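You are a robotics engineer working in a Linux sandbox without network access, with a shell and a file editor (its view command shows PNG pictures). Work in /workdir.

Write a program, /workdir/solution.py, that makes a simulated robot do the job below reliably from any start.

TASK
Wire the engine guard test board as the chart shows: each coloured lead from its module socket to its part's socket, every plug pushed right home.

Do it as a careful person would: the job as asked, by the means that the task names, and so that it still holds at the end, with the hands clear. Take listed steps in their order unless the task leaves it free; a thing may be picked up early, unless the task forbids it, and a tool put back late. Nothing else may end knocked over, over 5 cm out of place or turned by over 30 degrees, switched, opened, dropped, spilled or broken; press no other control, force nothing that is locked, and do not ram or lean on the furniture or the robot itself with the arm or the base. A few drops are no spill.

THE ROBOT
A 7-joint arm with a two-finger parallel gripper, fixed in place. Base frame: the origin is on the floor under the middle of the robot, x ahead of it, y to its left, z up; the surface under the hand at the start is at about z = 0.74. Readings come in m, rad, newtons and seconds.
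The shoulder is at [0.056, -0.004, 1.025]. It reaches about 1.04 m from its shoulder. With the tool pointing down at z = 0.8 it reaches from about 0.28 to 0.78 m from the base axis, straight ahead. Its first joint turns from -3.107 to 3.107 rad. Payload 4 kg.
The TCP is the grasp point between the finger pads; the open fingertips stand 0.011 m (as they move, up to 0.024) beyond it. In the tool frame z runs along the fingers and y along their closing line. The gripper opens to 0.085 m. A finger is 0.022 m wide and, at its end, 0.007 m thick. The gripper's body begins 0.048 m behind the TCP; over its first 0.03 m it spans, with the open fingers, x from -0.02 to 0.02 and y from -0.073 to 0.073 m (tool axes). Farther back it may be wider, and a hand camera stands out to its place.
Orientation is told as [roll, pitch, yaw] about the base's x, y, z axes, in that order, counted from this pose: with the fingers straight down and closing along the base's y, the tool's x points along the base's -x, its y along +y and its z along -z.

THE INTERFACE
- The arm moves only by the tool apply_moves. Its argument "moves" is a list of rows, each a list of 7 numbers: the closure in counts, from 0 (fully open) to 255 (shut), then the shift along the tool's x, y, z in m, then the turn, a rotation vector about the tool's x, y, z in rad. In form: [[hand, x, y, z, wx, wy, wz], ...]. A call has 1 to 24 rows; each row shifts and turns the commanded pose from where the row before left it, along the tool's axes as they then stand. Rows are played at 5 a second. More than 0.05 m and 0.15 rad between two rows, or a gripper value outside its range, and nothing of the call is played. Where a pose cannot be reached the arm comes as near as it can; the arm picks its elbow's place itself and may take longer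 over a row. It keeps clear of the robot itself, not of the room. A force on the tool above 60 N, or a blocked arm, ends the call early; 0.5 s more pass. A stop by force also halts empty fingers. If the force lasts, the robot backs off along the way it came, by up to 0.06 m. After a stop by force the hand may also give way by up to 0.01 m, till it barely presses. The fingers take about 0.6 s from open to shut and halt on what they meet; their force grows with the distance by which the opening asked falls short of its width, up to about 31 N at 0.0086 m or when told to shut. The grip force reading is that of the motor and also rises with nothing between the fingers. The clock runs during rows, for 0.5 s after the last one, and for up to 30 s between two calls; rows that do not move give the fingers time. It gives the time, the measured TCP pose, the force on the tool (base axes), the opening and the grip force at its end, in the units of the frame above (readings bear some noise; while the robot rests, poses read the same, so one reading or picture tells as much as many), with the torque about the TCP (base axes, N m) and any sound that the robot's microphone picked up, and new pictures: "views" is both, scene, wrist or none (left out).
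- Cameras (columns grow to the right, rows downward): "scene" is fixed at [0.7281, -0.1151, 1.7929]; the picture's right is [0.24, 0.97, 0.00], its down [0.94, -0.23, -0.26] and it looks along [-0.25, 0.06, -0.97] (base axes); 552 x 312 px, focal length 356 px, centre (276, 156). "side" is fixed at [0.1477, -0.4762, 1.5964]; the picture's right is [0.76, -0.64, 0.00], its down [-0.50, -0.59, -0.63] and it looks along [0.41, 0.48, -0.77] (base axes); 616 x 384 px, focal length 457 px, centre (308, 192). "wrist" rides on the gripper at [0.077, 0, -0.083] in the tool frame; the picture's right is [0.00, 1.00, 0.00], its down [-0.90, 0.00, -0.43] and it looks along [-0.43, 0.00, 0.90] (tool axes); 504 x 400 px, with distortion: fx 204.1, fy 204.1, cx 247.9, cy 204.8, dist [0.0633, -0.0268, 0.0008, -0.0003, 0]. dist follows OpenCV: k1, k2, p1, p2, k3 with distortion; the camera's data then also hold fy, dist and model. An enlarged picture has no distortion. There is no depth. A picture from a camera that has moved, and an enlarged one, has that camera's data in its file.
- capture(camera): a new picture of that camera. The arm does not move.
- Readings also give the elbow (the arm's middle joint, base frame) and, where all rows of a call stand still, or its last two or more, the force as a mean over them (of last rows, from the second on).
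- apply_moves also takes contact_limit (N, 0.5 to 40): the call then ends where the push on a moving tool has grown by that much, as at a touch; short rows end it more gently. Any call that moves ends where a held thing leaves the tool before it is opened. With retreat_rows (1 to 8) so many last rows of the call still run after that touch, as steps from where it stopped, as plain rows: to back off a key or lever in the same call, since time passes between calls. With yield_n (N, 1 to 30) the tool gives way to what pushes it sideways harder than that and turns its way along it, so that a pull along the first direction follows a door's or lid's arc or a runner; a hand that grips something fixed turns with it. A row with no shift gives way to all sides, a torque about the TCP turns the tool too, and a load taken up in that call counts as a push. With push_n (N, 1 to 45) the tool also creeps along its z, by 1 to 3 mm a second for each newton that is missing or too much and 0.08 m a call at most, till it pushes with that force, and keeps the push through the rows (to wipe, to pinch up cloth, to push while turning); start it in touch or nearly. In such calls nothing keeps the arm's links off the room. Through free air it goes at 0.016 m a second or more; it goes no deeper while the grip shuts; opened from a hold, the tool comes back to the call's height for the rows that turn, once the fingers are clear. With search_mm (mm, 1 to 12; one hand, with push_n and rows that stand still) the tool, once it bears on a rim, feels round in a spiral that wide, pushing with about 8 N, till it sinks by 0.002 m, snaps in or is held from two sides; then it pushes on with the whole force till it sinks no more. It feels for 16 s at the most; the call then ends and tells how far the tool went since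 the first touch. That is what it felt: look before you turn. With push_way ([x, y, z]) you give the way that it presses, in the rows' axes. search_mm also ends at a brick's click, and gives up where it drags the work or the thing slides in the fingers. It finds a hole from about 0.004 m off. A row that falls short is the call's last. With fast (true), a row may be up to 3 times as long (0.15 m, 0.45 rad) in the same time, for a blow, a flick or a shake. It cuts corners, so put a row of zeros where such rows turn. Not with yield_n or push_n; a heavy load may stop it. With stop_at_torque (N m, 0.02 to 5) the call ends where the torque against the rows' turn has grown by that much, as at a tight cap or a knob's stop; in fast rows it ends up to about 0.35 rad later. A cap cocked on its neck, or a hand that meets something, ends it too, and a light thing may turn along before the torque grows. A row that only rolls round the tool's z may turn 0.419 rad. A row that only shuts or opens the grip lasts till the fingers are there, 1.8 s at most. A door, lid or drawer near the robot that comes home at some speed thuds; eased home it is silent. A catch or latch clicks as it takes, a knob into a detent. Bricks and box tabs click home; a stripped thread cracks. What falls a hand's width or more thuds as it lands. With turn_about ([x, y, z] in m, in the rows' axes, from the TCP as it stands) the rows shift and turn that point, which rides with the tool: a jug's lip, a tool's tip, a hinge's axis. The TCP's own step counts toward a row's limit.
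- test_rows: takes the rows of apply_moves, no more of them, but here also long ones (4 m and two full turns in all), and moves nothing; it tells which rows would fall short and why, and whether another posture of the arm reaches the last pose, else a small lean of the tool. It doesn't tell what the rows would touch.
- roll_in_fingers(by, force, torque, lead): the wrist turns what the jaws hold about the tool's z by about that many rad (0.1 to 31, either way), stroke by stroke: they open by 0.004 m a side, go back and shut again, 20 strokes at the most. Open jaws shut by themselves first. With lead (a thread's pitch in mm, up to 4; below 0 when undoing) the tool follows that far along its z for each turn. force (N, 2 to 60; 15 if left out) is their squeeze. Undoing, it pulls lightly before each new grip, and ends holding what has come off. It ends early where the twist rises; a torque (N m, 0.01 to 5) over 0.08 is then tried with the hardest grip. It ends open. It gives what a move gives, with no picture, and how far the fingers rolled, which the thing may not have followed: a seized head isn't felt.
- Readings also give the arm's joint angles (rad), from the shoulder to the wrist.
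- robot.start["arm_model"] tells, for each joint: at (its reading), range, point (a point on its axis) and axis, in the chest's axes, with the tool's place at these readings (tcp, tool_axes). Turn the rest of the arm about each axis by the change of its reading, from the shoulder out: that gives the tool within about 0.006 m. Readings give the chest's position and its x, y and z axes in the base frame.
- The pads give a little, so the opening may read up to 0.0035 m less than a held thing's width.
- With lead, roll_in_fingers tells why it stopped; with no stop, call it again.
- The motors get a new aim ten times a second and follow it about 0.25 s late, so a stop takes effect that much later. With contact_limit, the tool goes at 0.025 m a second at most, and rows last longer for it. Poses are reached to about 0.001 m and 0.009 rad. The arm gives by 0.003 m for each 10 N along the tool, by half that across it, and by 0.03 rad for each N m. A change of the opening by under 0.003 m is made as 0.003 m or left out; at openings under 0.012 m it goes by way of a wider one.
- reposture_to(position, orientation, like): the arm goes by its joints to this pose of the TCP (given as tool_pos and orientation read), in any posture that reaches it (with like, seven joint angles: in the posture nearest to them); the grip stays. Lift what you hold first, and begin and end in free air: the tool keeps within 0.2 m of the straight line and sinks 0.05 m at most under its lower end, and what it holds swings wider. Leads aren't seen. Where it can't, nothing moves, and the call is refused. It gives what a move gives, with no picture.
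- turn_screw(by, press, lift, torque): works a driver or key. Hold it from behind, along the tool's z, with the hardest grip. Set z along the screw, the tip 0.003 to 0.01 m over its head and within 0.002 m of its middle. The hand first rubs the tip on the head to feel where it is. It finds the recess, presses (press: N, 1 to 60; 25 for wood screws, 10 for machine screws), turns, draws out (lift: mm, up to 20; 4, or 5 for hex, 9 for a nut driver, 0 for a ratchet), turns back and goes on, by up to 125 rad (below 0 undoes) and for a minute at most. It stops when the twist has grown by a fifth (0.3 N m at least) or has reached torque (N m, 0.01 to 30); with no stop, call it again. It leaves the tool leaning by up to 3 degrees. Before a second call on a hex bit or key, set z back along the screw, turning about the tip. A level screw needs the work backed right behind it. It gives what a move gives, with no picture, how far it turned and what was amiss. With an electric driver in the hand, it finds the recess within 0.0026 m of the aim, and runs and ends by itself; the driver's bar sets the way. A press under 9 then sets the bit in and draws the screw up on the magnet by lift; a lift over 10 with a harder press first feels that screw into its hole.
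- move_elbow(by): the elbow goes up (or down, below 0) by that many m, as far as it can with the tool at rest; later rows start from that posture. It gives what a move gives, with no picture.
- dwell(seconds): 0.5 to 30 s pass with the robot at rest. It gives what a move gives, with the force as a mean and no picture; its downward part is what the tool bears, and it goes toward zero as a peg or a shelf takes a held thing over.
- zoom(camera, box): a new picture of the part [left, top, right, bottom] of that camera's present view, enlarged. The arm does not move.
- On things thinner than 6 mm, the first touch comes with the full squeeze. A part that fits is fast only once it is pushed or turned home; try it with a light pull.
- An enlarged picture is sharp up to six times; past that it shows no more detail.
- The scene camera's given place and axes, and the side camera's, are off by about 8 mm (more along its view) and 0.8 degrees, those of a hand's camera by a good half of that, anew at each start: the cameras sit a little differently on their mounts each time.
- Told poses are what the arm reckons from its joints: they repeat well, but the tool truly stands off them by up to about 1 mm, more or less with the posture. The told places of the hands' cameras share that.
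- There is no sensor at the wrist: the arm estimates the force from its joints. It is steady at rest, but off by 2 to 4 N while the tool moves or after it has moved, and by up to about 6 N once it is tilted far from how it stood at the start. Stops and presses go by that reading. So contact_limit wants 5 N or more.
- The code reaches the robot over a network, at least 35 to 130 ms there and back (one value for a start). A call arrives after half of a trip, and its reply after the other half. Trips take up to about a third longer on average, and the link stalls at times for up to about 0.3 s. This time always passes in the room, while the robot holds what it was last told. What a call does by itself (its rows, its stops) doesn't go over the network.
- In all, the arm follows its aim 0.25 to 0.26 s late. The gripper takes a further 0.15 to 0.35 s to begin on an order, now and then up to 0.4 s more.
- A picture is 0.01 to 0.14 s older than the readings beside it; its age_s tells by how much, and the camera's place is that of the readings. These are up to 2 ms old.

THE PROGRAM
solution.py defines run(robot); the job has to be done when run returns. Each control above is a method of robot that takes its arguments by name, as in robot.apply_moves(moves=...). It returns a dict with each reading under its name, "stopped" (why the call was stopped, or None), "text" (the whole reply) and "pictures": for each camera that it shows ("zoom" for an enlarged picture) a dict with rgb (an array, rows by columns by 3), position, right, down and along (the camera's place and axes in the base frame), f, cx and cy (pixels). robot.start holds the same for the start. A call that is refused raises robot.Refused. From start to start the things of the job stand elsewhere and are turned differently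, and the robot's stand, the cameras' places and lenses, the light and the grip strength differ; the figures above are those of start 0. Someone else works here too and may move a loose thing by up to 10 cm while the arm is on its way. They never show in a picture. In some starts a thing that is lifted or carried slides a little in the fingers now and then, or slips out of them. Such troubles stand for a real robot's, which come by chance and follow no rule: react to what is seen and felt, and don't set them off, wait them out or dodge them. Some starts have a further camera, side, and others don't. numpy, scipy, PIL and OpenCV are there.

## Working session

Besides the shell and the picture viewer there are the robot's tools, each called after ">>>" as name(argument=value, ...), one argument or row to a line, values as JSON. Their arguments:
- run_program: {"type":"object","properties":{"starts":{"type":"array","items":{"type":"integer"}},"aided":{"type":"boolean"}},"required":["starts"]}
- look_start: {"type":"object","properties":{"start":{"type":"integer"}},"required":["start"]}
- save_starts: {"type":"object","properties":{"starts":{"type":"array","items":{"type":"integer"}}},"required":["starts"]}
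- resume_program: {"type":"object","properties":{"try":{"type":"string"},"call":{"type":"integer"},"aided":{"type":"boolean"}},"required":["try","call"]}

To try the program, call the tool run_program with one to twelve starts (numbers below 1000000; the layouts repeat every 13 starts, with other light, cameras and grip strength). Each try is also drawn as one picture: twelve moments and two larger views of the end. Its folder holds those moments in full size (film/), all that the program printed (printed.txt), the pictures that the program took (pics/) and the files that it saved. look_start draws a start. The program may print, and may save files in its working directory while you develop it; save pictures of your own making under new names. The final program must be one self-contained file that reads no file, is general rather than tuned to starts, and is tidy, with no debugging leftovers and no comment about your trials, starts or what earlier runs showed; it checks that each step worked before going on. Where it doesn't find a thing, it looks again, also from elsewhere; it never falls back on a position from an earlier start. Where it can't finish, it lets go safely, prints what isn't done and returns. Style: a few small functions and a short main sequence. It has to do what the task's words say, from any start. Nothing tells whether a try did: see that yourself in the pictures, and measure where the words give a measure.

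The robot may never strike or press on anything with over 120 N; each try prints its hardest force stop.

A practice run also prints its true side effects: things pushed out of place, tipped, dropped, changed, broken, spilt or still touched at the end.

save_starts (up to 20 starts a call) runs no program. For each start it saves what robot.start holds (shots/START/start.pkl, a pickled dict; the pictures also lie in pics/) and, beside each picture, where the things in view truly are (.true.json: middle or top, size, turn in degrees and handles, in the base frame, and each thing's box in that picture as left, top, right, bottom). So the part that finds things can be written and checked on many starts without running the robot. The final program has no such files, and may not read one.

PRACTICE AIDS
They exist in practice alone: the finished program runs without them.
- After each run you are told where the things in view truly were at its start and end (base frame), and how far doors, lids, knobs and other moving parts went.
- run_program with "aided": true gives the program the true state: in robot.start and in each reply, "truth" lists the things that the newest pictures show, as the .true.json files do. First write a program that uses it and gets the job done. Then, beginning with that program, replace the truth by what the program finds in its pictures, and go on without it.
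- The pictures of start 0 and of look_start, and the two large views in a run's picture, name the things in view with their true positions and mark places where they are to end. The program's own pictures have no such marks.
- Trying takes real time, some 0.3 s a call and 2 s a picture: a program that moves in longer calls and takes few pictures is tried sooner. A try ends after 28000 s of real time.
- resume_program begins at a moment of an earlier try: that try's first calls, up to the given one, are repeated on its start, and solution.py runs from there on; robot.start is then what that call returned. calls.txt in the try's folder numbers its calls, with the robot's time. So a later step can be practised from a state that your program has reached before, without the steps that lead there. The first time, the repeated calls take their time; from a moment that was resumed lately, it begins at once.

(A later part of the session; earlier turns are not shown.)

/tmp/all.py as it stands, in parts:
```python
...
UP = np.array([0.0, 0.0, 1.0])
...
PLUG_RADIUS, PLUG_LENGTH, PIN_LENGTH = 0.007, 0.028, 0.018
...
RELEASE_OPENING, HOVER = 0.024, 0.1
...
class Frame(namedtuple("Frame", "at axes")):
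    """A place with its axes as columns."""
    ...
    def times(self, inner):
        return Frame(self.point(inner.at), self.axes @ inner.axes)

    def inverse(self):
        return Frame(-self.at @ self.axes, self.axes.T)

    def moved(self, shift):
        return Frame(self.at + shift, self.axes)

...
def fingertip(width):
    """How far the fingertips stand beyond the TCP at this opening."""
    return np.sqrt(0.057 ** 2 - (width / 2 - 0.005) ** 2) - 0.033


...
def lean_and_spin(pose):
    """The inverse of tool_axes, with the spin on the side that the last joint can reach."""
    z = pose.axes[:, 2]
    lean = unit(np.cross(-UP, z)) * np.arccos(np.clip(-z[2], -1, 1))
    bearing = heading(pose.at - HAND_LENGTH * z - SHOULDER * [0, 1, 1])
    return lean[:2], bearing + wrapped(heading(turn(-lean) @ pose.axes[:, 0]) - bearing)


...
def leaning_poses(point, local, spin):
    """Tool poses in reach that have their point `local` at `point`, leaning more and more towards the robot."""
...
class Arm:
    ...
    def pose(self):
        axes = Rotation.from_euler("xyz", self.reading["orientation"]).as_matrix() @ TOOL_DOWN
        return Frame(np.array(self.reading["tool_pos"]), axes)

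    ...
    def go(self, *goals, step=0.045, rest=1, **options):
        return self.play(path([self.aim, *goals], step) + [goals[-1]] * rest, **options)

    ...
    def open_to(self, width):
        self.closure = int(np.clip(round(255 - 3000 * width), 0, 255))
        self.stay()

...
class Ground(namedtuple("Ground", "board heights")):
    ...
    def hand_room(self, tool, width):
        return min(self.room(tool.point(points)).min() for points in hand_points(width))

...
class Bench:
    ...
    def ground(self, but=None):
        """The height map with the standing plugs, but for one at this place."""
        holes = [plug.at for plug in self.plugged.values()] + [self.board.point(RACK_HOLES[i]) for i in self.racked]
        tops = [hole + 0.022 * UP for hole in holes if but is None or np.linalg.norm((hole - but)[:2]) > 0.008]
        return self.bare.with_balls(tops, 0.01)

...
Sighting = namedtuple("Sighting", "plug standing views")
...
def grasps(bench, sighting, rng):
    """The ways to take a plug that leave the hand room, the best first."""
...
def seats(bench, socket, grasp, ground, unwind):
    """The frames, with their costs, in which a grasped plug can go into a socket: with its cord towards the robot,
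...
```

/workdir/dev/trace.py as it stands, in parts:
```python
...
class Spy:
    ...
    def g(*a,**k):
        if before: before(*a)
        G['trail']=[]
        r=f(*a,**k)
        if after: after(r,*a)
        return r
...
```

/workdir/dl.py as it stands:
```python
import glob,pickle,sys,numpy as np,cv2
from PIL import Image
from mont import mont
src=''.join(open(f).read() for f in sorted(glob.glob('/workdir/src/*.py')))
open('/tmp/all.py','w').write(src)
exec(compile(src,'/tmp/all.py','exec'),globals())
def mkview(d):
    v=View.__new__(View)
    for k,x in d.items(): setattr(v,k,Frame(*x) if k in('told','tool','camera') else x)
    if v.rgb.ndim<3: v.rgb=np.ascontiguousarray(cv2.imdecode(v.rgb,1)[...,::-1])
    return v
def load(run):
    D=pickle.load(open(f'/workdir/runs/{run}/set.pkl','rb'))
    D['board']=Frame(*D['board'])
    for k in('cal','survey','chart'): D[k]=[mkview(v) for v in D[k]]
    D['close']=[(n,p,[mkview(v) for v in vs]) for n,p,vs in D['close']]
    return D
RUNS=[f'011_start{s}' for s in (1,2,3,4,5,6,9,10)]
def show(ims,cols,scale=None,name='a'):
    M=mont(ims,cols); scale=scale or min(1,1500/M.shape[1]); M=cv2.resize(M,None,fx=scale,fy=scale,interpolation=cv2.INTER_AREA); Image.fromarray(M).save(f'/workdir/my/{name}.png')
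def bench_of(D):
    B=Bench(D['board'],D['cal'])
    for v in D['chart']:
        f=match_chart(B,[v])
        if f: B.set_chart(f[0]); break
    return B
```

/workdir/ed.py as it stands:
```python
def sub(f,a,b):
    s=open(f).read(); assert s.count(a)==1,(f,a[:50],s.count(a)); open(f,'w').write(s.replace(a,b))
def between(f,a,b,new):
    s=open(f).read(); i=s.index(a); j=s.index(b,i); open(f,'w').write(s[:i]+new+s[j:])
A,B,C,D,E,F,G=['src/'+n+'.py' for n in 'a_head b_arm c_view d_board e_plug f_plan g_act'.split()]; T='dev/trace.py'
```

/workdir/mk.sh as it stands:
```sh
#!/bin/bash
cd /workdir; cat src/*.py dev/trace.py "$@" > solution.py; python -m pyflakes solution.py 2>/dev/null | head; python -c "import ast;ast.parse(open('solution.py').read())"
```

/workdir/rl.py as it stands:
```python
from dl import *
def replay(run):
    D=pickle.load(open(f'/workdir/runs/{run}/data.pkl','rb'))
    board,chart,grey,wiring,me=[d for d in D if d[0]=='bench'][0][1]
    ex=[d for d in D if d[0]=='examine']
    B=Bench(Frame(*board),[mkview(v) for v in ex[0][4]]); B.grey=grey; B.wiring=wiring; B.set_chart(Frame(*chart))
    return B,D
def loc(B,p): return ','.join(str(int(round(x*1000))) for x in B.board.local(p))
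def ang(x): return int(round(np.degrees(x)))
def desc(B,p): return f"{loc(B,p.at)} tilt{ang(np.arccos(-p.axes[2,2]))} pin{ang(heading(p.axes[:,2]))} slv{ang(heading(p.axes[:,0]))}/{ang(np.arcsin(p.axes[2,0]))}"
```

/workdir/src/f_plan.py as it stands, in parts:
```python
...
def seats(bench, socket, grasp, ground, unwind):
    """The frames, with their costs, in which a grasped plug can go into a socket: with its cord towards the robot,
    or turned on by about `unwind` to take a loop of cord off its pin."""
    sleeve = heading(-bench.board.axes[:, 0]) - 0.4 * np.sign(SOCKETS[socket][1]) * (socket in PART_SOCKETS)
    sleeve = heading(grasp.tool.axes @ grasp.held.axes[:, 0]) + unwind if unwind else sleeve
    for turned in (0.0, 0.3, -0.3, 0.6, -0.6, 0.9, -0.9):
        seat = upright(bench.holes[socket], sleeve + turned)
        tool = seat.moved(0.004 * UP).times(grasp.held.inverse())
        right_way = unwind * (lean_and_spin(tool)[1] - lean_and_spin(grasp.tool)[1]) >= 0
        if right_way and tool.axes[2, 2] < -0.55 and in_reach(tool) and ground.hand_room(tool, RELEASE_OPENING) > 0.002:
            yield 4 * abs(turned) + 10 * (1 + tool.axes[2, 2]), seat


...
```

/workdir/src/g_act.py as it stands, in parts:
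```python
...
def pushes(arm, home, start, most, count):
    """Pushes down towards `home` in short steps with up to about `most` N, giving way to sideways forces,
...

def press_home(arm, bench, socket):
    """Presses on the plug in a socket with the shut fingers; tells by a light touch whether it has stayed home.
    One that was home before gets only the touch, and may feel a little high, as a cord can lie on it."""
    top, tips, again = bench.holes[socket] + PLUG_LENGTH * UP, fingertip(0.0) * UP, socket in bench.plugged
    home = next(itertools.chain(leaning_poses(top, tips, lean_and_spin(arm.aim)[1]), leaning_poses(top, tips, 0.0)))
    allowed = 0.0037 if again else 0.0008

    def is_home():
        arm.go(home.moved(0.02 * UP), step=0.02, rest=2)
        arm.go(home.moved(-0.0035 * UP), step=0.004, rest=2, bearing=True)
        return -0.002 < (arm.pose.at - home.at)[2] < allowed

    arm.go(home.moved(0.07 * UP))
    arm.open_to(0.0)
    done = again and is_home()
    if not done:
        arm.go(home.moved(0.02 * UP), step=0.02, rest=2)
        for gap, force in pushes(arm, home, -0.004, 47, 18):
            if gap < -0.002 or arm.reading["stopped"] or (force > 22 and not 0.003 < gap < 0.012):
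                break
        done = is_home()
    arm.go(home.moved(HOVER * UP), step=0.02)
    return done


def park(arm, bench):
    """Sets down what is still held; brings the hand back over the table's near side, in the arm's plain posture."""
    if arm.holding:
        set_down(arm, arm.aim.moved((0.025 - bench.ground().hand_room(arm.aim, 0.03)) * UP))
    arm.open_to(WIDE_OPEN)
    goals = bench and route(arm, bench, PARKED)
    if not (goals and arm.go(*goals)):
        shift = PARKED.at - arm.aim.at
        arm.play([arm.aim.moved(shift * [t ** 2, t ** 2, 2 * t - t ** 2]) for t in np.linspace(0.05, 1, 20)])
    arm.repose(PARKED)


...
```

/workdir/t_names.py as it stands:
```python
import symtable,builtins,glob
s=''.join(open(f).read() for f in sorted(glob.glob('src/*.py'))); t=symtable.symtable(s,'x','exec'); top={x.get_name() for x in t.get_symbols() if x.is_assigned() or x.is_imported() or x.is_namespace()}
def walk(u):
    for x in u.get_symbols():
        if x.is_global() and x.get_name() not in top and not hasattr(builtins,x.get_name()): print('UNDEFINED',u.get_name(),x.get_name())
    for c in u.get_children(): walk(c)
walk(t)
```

```bash
cd /workdir; for f in runs/030_*/log.txt; do echo $f; grep -E "plan insert|push_in|slip test|press|stopped|snap" $f | sed -E 's/cost.*lean/lean/; s/open0.*//; s/\(the readings.*one//' | cut -c1-230; done
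```

```text
runs/030_start47/log.txt
[127]   plan insert  lean0 spin72 slant0 
[192]    !  ['heard: snap'] F [-1.6, -2.0, 9.1] w 0.0136
[194]   push_in True room13.4 4.6/10/3 1.5/9/2 -0.0/9/3 -0.0/0/2
[201]   slip test 28.4 0.0/13 0.0/18 -0.1/22 -0.5/27 -3.9/23
[227]   press 6 True 19.7/1/2 -0.3/6/2 -0.3/10/3 -0.4/15/4 -0.4/19/3 -0.4/22/5 -0.4/27/5 19.9/-1/2 -0.5/7/2
[275]   plan insert  lean0 spin-88 slant0 
[341]    !  ['heard: snap'] F [-2.9, -0.7, 11.6] w 0.0136
[344]   push_in True room13.4 4.7/11/4 3.9/14/4 0.3/11/3 0.3/1/1
[350]   slip test 28.6 -0.5/14 -0.6/18 -0.6/22 -1.7/25 -3.0/27
[375]   press 8 True 19.9/1/1 -0.4/5/2 -0.4/11/4 -0.4/14/5 -0.4/19/5 -0.4/23/6 20.3/-1/1 -0.5/7/2
[522]   plan insert  lean0 spin155 slant0 
[591]    !  ['heard: snap'] F [-2.6, -0.3, 10.9] w 0.0136
[594]   push_in True room13.4 4.7/9/4 4.2/11/3 -0.2/11/3 -0.2/1/2
[602]   slip test 28.7 0.0/14 0.0/18 -0.1/23 -0.1/25 -1.9/27 -6.1/25
[627]   press 11 True 19.4/2/1 -0.3/8/3 -0.3/12/4 -0.3/17/4 -0.4/20/4 -0.4/24/4 19.7/-1/1 -0.4/5/2
[776]   plan insert  lean0 spin112 slant0 
[854]    !  ['heard: snap'] F [-1.2, 0.3, 11.3] w 0.0133
[856]   push_in True room13.4 4.7/11/2 4.2/12/3 0.7/11/1 0.7/2/0
[865]   slip test 29.3 -0.8/12 -0.8/17 -0.9/21 -0.9/24 -2.1/25 -3.2/27
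[889]   press 10 True 19.7/1/1 -0.3/9/4 -0.3/12/5 -0.4/17/4 -0.4/20/4 -0.4/25/6 20.2/-1/0 -0.3/7/1
runs/030_start49/log.txt
[130]   plan insert  lean0 spin72 slant0 
[198]    !  ['heard: snap'] F [-4.5, 2.0, 20.8] w 0.0137
[201]   push_in True room13.4 4.7/12/3 4.3/15/4 4.0/17/4 3.5/20/5 2.8/22/5 -1.2/21/5 -1.2/2/2
[210]   slip test 31.9 -0.1/12 -0.1/16 -0.1/19 -0.1/23 -0.9/24 -2.8/25 -4.4/26
[234]   press 8 True 19.6/2/1 -0.4/5/2 -0.4/10/3 -0.4/13/4 -0.4/17/6 -0.4/20/7 -0.5/24/8 20.4/-1/1 -0.2/6/3
[286]   plan insert  lean0 spin77 slant0 
[349]    !  ['heard: snap'] F [-2.8, 1.9, 11.1] w 0.0137
[352]   push_in True room13.4 5.4/11/4 4.6/13/6 4.0/15/6 -0.2/11/3 -0.2/1/3
[361]   slip test 31.6 0.0/13 0.0/16 0.0/20 -0.1/22 -0.9/26 -2.0/27 -3.4/28
[386]   press 6 True 19.5/2/0 -0.2/9/3 -0.2/11/1 -0.2/15/3 -0.2/18/3 -0.2/22/4 -0.2/25/5 19.7/0/3 -0.2/6/2
[425]   plan insert  lean0 spin135 slant0 
[491]    !  ['heard: snap'] F [-3.4, 2.3, 11.9] w 0.0132
[493]   push_in True room13.4 4.6/11/5 4.1/13/5 3.4/16/5 -0.7/12/4 -0.6/2/2
[511]    ! stopped in row 3: the arm was blocked; the commanded pose is now the measured one [] F [-3.7, 2.2, 4.1] w 0.0132
[513]   slip test 31.8 -0.1/11 -0.1/14 -0.1/17 -0.1/20 -0.1/24 -0.2/26 -1.5/26 -1.5/31 -1.5/34 -1.5/37 -1.6/40 -1.6/43 -1.6/46 -1.6/50 -1.6/52 -1.6/56
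[537]   press 11 True 19.5/0/2 -0.3/8/3 -0.4/9/2 -0.4/13/4 -0.4/16/5 -0.4/20/4 -0.4/23/7 20.3/-1/1 -0.3/7/5
[672]   plan insert  lean13 spin8 slant-18 
[729]    !  ['heard: snap'] F [-3.7, 3.2, 18.2] w 0.0132
[732]   push_in True room10.0 6.1/9/5 5.4/12/6 5.0/15/6 4.6/18/6 1.0/18/5 1.0/3/2
[742]   slip test 31.9 -0.1/10 -0.4/14 -1.1/17 -1.2/20 -1.3/22 -1.4/27 -1.4/27 -5.0/25
[768]   press 10 True 20.0/2/2 -0.4/8/6 -0.4/11/6 -0.4/13/4 -0.4/16/6 -0.4/18/5 -0.4/22/6 -0.5/24/5 20.4/0/2 -0.1/5/4
[801]   plan insert  lean18 spin13 slant-18 
[862]    !  ['heard: snap'] F [-3.4, -0.9, 22.1] w 0.0137
[865]   push_in True room10.0 6.4/10/7 6.1/12/7 5.9/15/7 5.5/18/7 4.9/20/7 4.4/23/8 -0.3/22/4 -0.4/3/2
[884]   slip test 31.9 0.0/11 0.0/14 0.0/19 0.0/22 0.0/25 -0.8/27 -1.1/30 -1.2/33 -1.2/36 -1.2/40 -1.3/42 -1.3/46 -1.3/49 -1.4/53 -1.4/55
[910]   press 9 True 19.5/1/2 -0.2/7/3 -0.3/10/2 -0.3/14/3 -0.3/16/2 -0.3/20/3 -0.4/24/6 19.6/-1/2 -0.2/5/3
[944]   plan insert  lean18 spin-41 slant-18 
[1003]    !  ['heard: snap'] F [-5.9, 1.6, 13.2] w 0.0137
[1006]   push_in True room10.0 3.9/10/5 3.2/13/6 0.6/12/6 -1.2/13/6 -1.2/1/4
[1023]    ! stopped in row 3: the force on the tool passed its limit at 60 N  [] F [-2.9, 0.3, 3.0] w 0.0137
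[1024]   slip test 31.9 0.0/12 0.0/16 0.0/20 0.0/23 0.0/27 -0.5/29 -1.4/31 -2.2/34 -2.5/38 -2.6/40 -2.7/44 -2.9/47 -2.9/51 -2.9/54 -2.9/57
[1049]   press 7 True 19.5/1/3 -0.3/6/4 -0.3/11/4 -0.3/14/5 -0.3/17/4 -0.4/20/5 -0.4/24/6 20.8/0/1 -0.2/6/2
runs/030_start50/log.txt
[226]   plan insert  lean56 spin128 slant34 
[288]    !  ['heard: snap'] F [2.1, -0.4, 17.6] w 0.0135
[291]   push_in True room6.2 6.1/12/2 5.3/16/2 4.9/18/3 4.4/21/2 0.1/18/2 0.1/2/3
[300]   slip test 31.0 -0.2/15 -0.3/19 -0.5/23 -0.9/26 -2.9/27 -2.9/32 -3.0/36
[325]   press 8 True 20.2/2/1 -0.1/10/3 -0.1/14/4 -0.1/20/5 -0.1/23/4 -0.1/28/5 20.0/-1/1 -0.0/9/2
[501]   plan insert  lean3 spin-62 slant0 
[564]    !  ['heard: snap'] F [-1.4, 0.9, 14.7] w 0.0135
[567]   push_in True room13.4 5.5/13/3 4.7/16/3 4.2/19/4 0.3/15/2 0.2/2/1
[581]   slip test 30.7 -0.2/13 -0.2/19 -0.2/23 -1.4/26 -2.0/27 -2.1/32 -2.1/35 -2.2/39 -2.2/43 -2.3/48 -2.3/52 -2.4/56
[606]   press 6 True 19.5/3/0 0.2/11/3 0.2/14/3 0.2/20/3 0.2/23/3 0.2/28/4 20.2/0/1 -0.3/8/1
[647]   plan insert  lean0 spin3 slant0 
[708]    !  ['heard: snap'] F [-0.5, 3.7, 14.9] w 0.0135
[710]   push_in True room13.4 4.4/12/3 3.5/15/5 1.0/15/4 1.0/3/5
[718]   slip test 31.1 -0.9/13 -1.8/15 -1.8/18 -1.8/23 -2.2/25 -3.0/28
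[743]   press 11 True 20.1/2/1 -0.0/8/2 -0.0/13/3 -0.1/16/3 -0.1/20/4 -0.0/23/3 -0.1/29/6 20.8/0/1 -0.2/9/2
[890]   plan insert  lean0 spin4 slant0 
[947]    !  ['heard: snap'] F [-0.3, 1.2, 10.7] w 0.0135
[950]   push_in True room13.4 3.7/12/2 3.2/15/3 -0.6/11/1 -0.6/2/1
[960]   slip test 31.0 -0.3/15 -0.3/19 -0.4/23 -0.8/26 -2.2/26 -2.6/30 -2.7/34 -3.6/37
[984]   press 10 True 20.2/2/2 -0.1/10/3 -0.1/13/4 -0.1/18/3 -0.1/21/3 -0.1/26/4 20.1/0/2 -0.1/8/1
runs/030_start54/log.txt
[132]   plan insert  lean0 spin176 slant0 
[205]    !  ['heard: snap'] F [-2.8, 2.7, 13.0] w 0.0133
[208]   push_in True room13.4 7.1/9/4 5.4/9/4 5.4/13/4 4.0/16/4 -0.0/14/4 -0.0/-1/2
[225]   slip test 40.0 0.0/14 0.0/17 -0.1/22 -0.1/25 -0.2/30 -0.3/33 -1.7/34 -2.0/37 -2.0/41 -2.1/44 -2.2/49 -2.2/52 -2.1/57
[250]   press 8 True 19.9/-2/1 -0.4/6/3 -0.4/9/4 -0.4/14/5 -0.4/16/3 -0.4/21/5 20.4/-3/1 -0.4/5/1
[402]   plan insert  lean56 spin-24 slant34 
[463]    !  ['heard: snap'] F [-1.8, -2.1, 11.4] w 0.0137
[466]   push_in True room6.2 4.8/8/4 4.2/11/5 3.7/13/3 3.1/17/6 -1.6/12/3 -1.6/-2/1
[482]   slip test 40.4 -0.1/12 -0.2/17 -0.3/19 -0.5/24 -0.6/26 -0.8/31 -1.0/34 -1.2/37 -1.2/41 -1.4/45 -1.5/49 -1.7/53 -1.8/56
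[508]   press 6 True 19.9/-1/1 -0.1/5/2 -0.2/10/2 -0.2/14/3 -0.2/18/4 -0.2/22/4 19.7/-3/4 -0.2/4/2
[552]   plan insert  lean0 spin4 slant0 
[626]    !  ['heard: snap'] F [-4.9, 0.7, 18.2] w 0.0133
[629]   push_in True room13.4 6.2/9/5 6.2/13/6 5.9/16/6 5.6/18/5 5.2/21/6 0.3/19/5 0.2/-1/2
[645]    ! stopped in row 3: the force on the tool passed its limit at 60 N  [] F [-3.8, 1.3, 1.8] w 0.0133
[646]   slip test 39.1 0.0/13 0.0/18 0.0/21 -0.1/25 -0.1/28 -0.4/32 -1.2/33 -2.3/35 -2.3/39 -2.4/42 -2.5/47 -2.5/50 -2.6/54 -2.6/58
[670]   press 11 True 20.4/-2/1 -0.3/3/2 -0.3/7/2 -0.3/10/3 -0.3/14/3 -0.4/17/4 -0.4/22/5 21.1/-3/3 -0.2/3/3
[818]   plan insert  lean7 spin-132 slant0 
[882]    !  ['heard: snap'] F [-3.7, 2.2, 13.2] w 0.0133
[885]   push_in True room13.4 6.8/9/4 6.4/10/3 5.6/14/4 5.6/18/5 0.7/13/4 0.7/-2/1
[896]   slip test 39.4 0.0/14 0.0/17 -0.1/22 -0.1/25 -0.1/29 -0.2/32 -2.6/32 -3.1/35
[921]   press 10 True 20.0/-1/1 -0.3/5/3 -0.3/9/4 -0.3/12/5 -0.3/17/5 -0.3/20/6 -0.3/24/7 19.7/-3/2 -0.3/4/4
[957]   plan insert  lean18 spin172 slant18 
[1021]    !  ['heard: snap'] F [-1.4, -0.4, 6.8] w 0.0133
[1024]   push_in True room11.0 4.3/8/4 3.6/9/5 -0.1/7/1 -0.2/-3/1
[1040]   slip test 40.2 -0.6/12 -0.6/17 -0.6/20 -0.6/25 -0.7/28 -0.7/32 -1.7/35 -1.8/39 -1.8/43 -1.9/47 -1.9/50 -2.0/53 -2.0/58
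[1066]   press 9 True 19.5/-2/1 -0.3/6/3 -0.3/9/4 -0.3/14/5 -0.3/17/6 -0.3/21/5 20.1/-3/3 -0.3/3/2
runs/030_start55/log.txt
[137]   plan insert  lean0 spin131 slant0 
[209]    !  ['heard: snap'] F [-0.8, -0.2, 14.7] w 0.0136
[212]   push_in True room13.4 5.6/12/3 4.9/16/3 4.3/19/4 0.1/14/1 0.1/3/0
[226]    ! stopped in row 3: the force on the tool passed its limit at 61 N  [] F [-3.0, 0.7, 3.4] w 0.0136
[227]   slip test 29.6 -0.1/13 -0.1/19 -0.1/22 -2.1/23 -2.1/26 -2.3/32 -2.3/34 -2.4/40 -2.4/44 -2.5/48 -2.6/52 -2.3/56
[250]   press 8 True 19.2/0/2 -0.3/8/2 -0.3/12/3 -0.3/17/3 -0.3/21/4 -0.4/26/5 19.5/-1/1 -0.4/7/2
[304]   plan insert  lean15 spin-86 slant-18 
[374]    !  ['heard: snap'] F [-0.4, -0.5, 17.9] w 0.0132
[377]   push_in True room10.0 5.6/12/3 5.1/15/4 4.6/18/3 3.9/22/4 -0.6/18/1 -0.6/1/2
[386]   slip test 30.2 -0.1/13 -0.1/18 -0.1/22 -0.1/27 -0.8/29 -1.8/32 -3.1/34
[411]   press 6 True 19.4/0/1 -0.3/7/2 -0.3/12/3 -0.3/16/3 -0.3/21/4 -0.4/24/4 20.0/-1/1 -0.5/6/2
[574]   plan insert  lean55 spin11 slant34 
[634]    !  ['heard: snap'] F [-1.9, 0.4, 15.5] w 0.0132
[637]   push_in True room11.2 5.2/10/5 4.5/13/4 3.8/15/4 3.4/19/4 -0.9/16/2 -1.0/2/2
[651]   slip test 29.5 -0.2/12 -0.3/17 -0.4/20 -0.7/24 -2.1/26 -2.3/31 -2.4/33 -2.5/38 -2.6/42 -2.9/45 -3.1/50
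[677]   press 11 True 19.6/1/1 -0.5/8/2 -0.6/11/1 -0.6/16/2 -0.7/20/3 -0.7/25/4 19.7/-2/1 -0.5/8/2
[724]   plan insert  lean0 spin-5 slant0 
[785]    !  ['heard: snap'] F [-1.2, 0.7, 17.6] w 0.0132
[788]   push_in True room13.4 5.7/10/4 5.2/13/3 4.6/16/3 4.1/20/5 -0.3/17/1 -0.3/2/0
[804]   slip test 30.0 0.0/15 0.0/18 0.0/23 -0.2/26 -1.8/27 -1.9/31 -1.9/35 -2.0/38 -2.1/44 -2.1/46 -2.2/51 -2.3/55
[828]   press 10 True 19.6/0/1 -0.4/8/2 -0.4/12/3 -0.5/17/5 -0.5/20/5 -0.5/25/5 19.8/-2/0 -0.2/7/2
[870]   plan insert  lean0 spin62 slant0 
[934]    !  ['heard: snap'] F [-2.9, -1.2, 18.4] w 0.0132
[937]   push_in True room13.4 5.6/12/4 5.0/14/4 4.5/17/4 3.7/20/4 -0.3/18/3 -0.3/1/1
[952]   slip test 29.2 0.0/15 0.0/19 -0.1/23 -0.4/26 -2.1/28 -2.1/33 -2.4/36 -2.6/40 -2.6/45 -2.7/48 -2.7/52 -2.8/57
[978]   press 7 True 20.0/-1/1 -0.3/8/2 -0.4/12/2 -0.4/17/4 -0.4/21/5 -0.4/26/5 20.2/-1/2 -0.4/6/3
runs/030_start57/log.txt
[116]   plan insert  lean0 spin-39 slant0 
[178]    !  ['heard: snap'] F [-2.4, -3.6, 15.7] w 0.0136
[182]   push_in True room13.4 5.5/10/4 5.0/12/3 4.7/15/3 4.6/19/4 -0.3/15/4 -0.3/1/2
[200]   slip test 35.9 0.0/13 0.0/17 0.0/19 0.0/22 -0.9/25 -1.1/29 -1.2/32 -1.3/35 -1.3/39 -1.3/42 -1.4/46 -1.4/49 -1.4/53 -1.4/56
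[226]   press 8 True 19.3/0/2 0.1/7/2 0.0/12/1 0.0/14/1 0.0/18/1 0.0/21/1 0.0/25/3 19.3/-1/1 0.0/7/2
[375]   plan insert  lean55 spin135 slant34 
[447]    !  ['heard: snap'] F [1.0, 4.0, 20.8] w 0.0136
[450]   push_in True room4.4 6.3/10/3 6.0/13/3 5.4/15/3 5.2/19/4 4.8/21/3 4.7/25/4 3.4/25/3 -1.4/21/4 -1.4/0/2
[468]   slip test 35.8 -0.2/13 -0.3/16 -0.4/18 -0.5/22 -0.5/25 -1.5/29 -1.7/31 -1.8/34 -1.8/39 -2.0/41 -2.0/45 -2.2/48 -2.5/51 -3.1/56
[496]   press 6 True 20.2/0/2 0.2/7/0 0.2/12/2 0.2/14/1 0.2/18/1 0.2/21/2 0.2/26/3 20.5/0/1 0.1/7/2
[634]   plan insert  lean18 spin118 slant18 
[699]    !  ['heard: snap'] F [-3.3, 1.0, 16.6] w 0.0132
[702]   push_in True room10.0 6.4/9/3 6.1/11/3 5.6/15/4 4.9/17/4 4.4/21/4 -0.1/16/3 -0.1/0/1
[720]   slip test 35.7 0.0/12 0.0/15 0.0/19 0.0/21 0.0/25 0.0/28 -0.1/32 -0.1/35 -0.1/39 -0.2/41 -0.2/45 -0.3/48 -0.3/52 -0.4/55
[747]   press 10 True 19.6/0/1 0.1/7/1 0.1/11/2 0.1/14/1 0.1/17/2 0.0/20/2 0.0/24/5 19.9/0/1 0.1/7/1
[892]   plan insert  lean0 spin7 slant0 
[970]    !  ['heard: snap'] F [-1.7, 2.5, 15.8] w 0.0132
[972]   push_in True room13.4 7.1/10/2 6.8/13/1 4.6/14/2 4.6/15/1 4.5/18/2 -0.2/15/3 -0.2/1/2
[992]   slip test 36.1 0.0/12 0.0/15 -0.1/18 -0.1/21 -0.2/25 -1.4/26 -1.6/30 -1.6/32 -1.6/36 -1.6/39 -1.6/43 -1.6/46 -1.7/49 -1.7/53 -1.6/56
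[1018]   press 11 True 20.2/1/1 0.0/7/1 0.0/9/1 0.0/13/0 0.0/16/1 0.0/20/2 0.0/23/3 20.5/1/0 -0.1/6/1
```

```bash
cd /workdir && export OMP_NUM_THREADS=1 && cat > t_room.py <<'E'
from rl import *
import re
from multiprocessing import Pool
def one(run):
    B,D=replay(run); out=[]; rng=np.random.default_rng(0)
    for d in D:
        if d[0]!='examine' or not d[6] or len(d[5])<6: continue
        c=d[2]; s=B.wiring.index(c); known=[Frame(*k) for k in d[5]]
        B.plugged={int(np.linalg.norm(B.holes-k.at,axis=1).argmin()):k for k in known}
        sg=Sighting(Frame(*d[6]),False,[mkview(v) for v in d[4]]); g=B.ground()
        o=[(gr.cost+cost,g.hand_room(seat.times(gr.held.inverse()),RELEASE_OPENING)) for gr in grasps(B,sg,rng)[:40] for cost,seat in seats(B,s,gr,g,0.)]
        if o: out.append((round(1000*min(o)[1],1),round(1000*max(r for _,r in o),1)))
    return out
with Pool(4) as p: R=sum(p.map(one,[f'027_start{s}' for s in range(47,59)]),[])
R=np.array(R); print(len(R),np.sort(R[:,0])[:15],np.sort(R[:,1])[:15])
E
time python t_room.py 2>&1 | tail -5
```

```text
numpy/lib/_nanfunctions_impl.py:1216: RuntimeWarning: All-NaN slice encountered
  return fnb._ureduce(a, func=_nanmedian, keepdims=keepdims,
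104 [-1.7 -1.1 -0.   1.2  1.2  1.6  1.9  1.9  2.1  2.3  2.9  3.   3.5  4.
  4.1] [-0.   3.5  3.5  5.1  5.2  5.5  6.2  6.2  6.2  6.2  6.2  6.2  6.2  6.2
  6.2]
real	3m33.690s
user	5m46.655s
sys	0m4.026s
```

```bash
cd /workdir && python - <<'E'
from ed import *
sub(F,"tool = seat.moved(0.004 * UP).times(grasp.held.inverse())","tool = seat.times(grasp.held.inverse())")
sub(F,"ground.hand_room(tool, RELEASE_OPENING) > 0.002","ground.hand_room(tool, RELEASE_OPENING) > 0.001")
between(G,'def press_home','def park','''def feels_home(arm, home, allowed):
    """Whether a light touch ends at most `allowed` above `home`. A hard one would flatten a cord under the plug."""
    arm.go(home.moved(0.02 * UP), step=0.02, rest=2)
    arm.go(home.moved(-0.0035 * UP), step=0.004, rest=2, bearing=True)
    return -0.002 < (arm.pose.at - home.at)[2] < allowed


def press_home(arm, bench, socket):
    """Presses on the plug in a socket with the shut fingers; tells whether it has stayed home. One that was home
    before gets only a touch if it is still down, and may feel a little high, as a cord can lie on it."""
    top, tips = bench.holes[socket] + PLUG_LENGTH * UP, fingertip(0.0) * UP
    home = next(itertools.chain(leaning_poses(top, tips, lean_and_spin(arm.aim)[1]), leaning_poses(top, tips, 0.0)))
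    arm.go(home.moved(0.07 * UP))
    arm.open_to(0.0)
    done = socket in bench.plugged and feels_home(arm, home, 0.0037)
    if not done:
        arm.go(home.moved(0.02 * UP), step=0.02, rest=2)
        for gap, force in pushes(arm, home, -0.006, 47, 18):
            if gap < -0.002 or arm.reading["stopped"] or (force > 22 and not 0.003 < gap < 0.012):
                break
        done = feels_home(arm, home, 0.0008)
    arm.go(home.moved(HOVER * UP), step=0.02)
    return done


''')
E
./mk.sh; python t_names.py; cat src/*.py | awk 'length>120' | wc -l
```

```text
0
```

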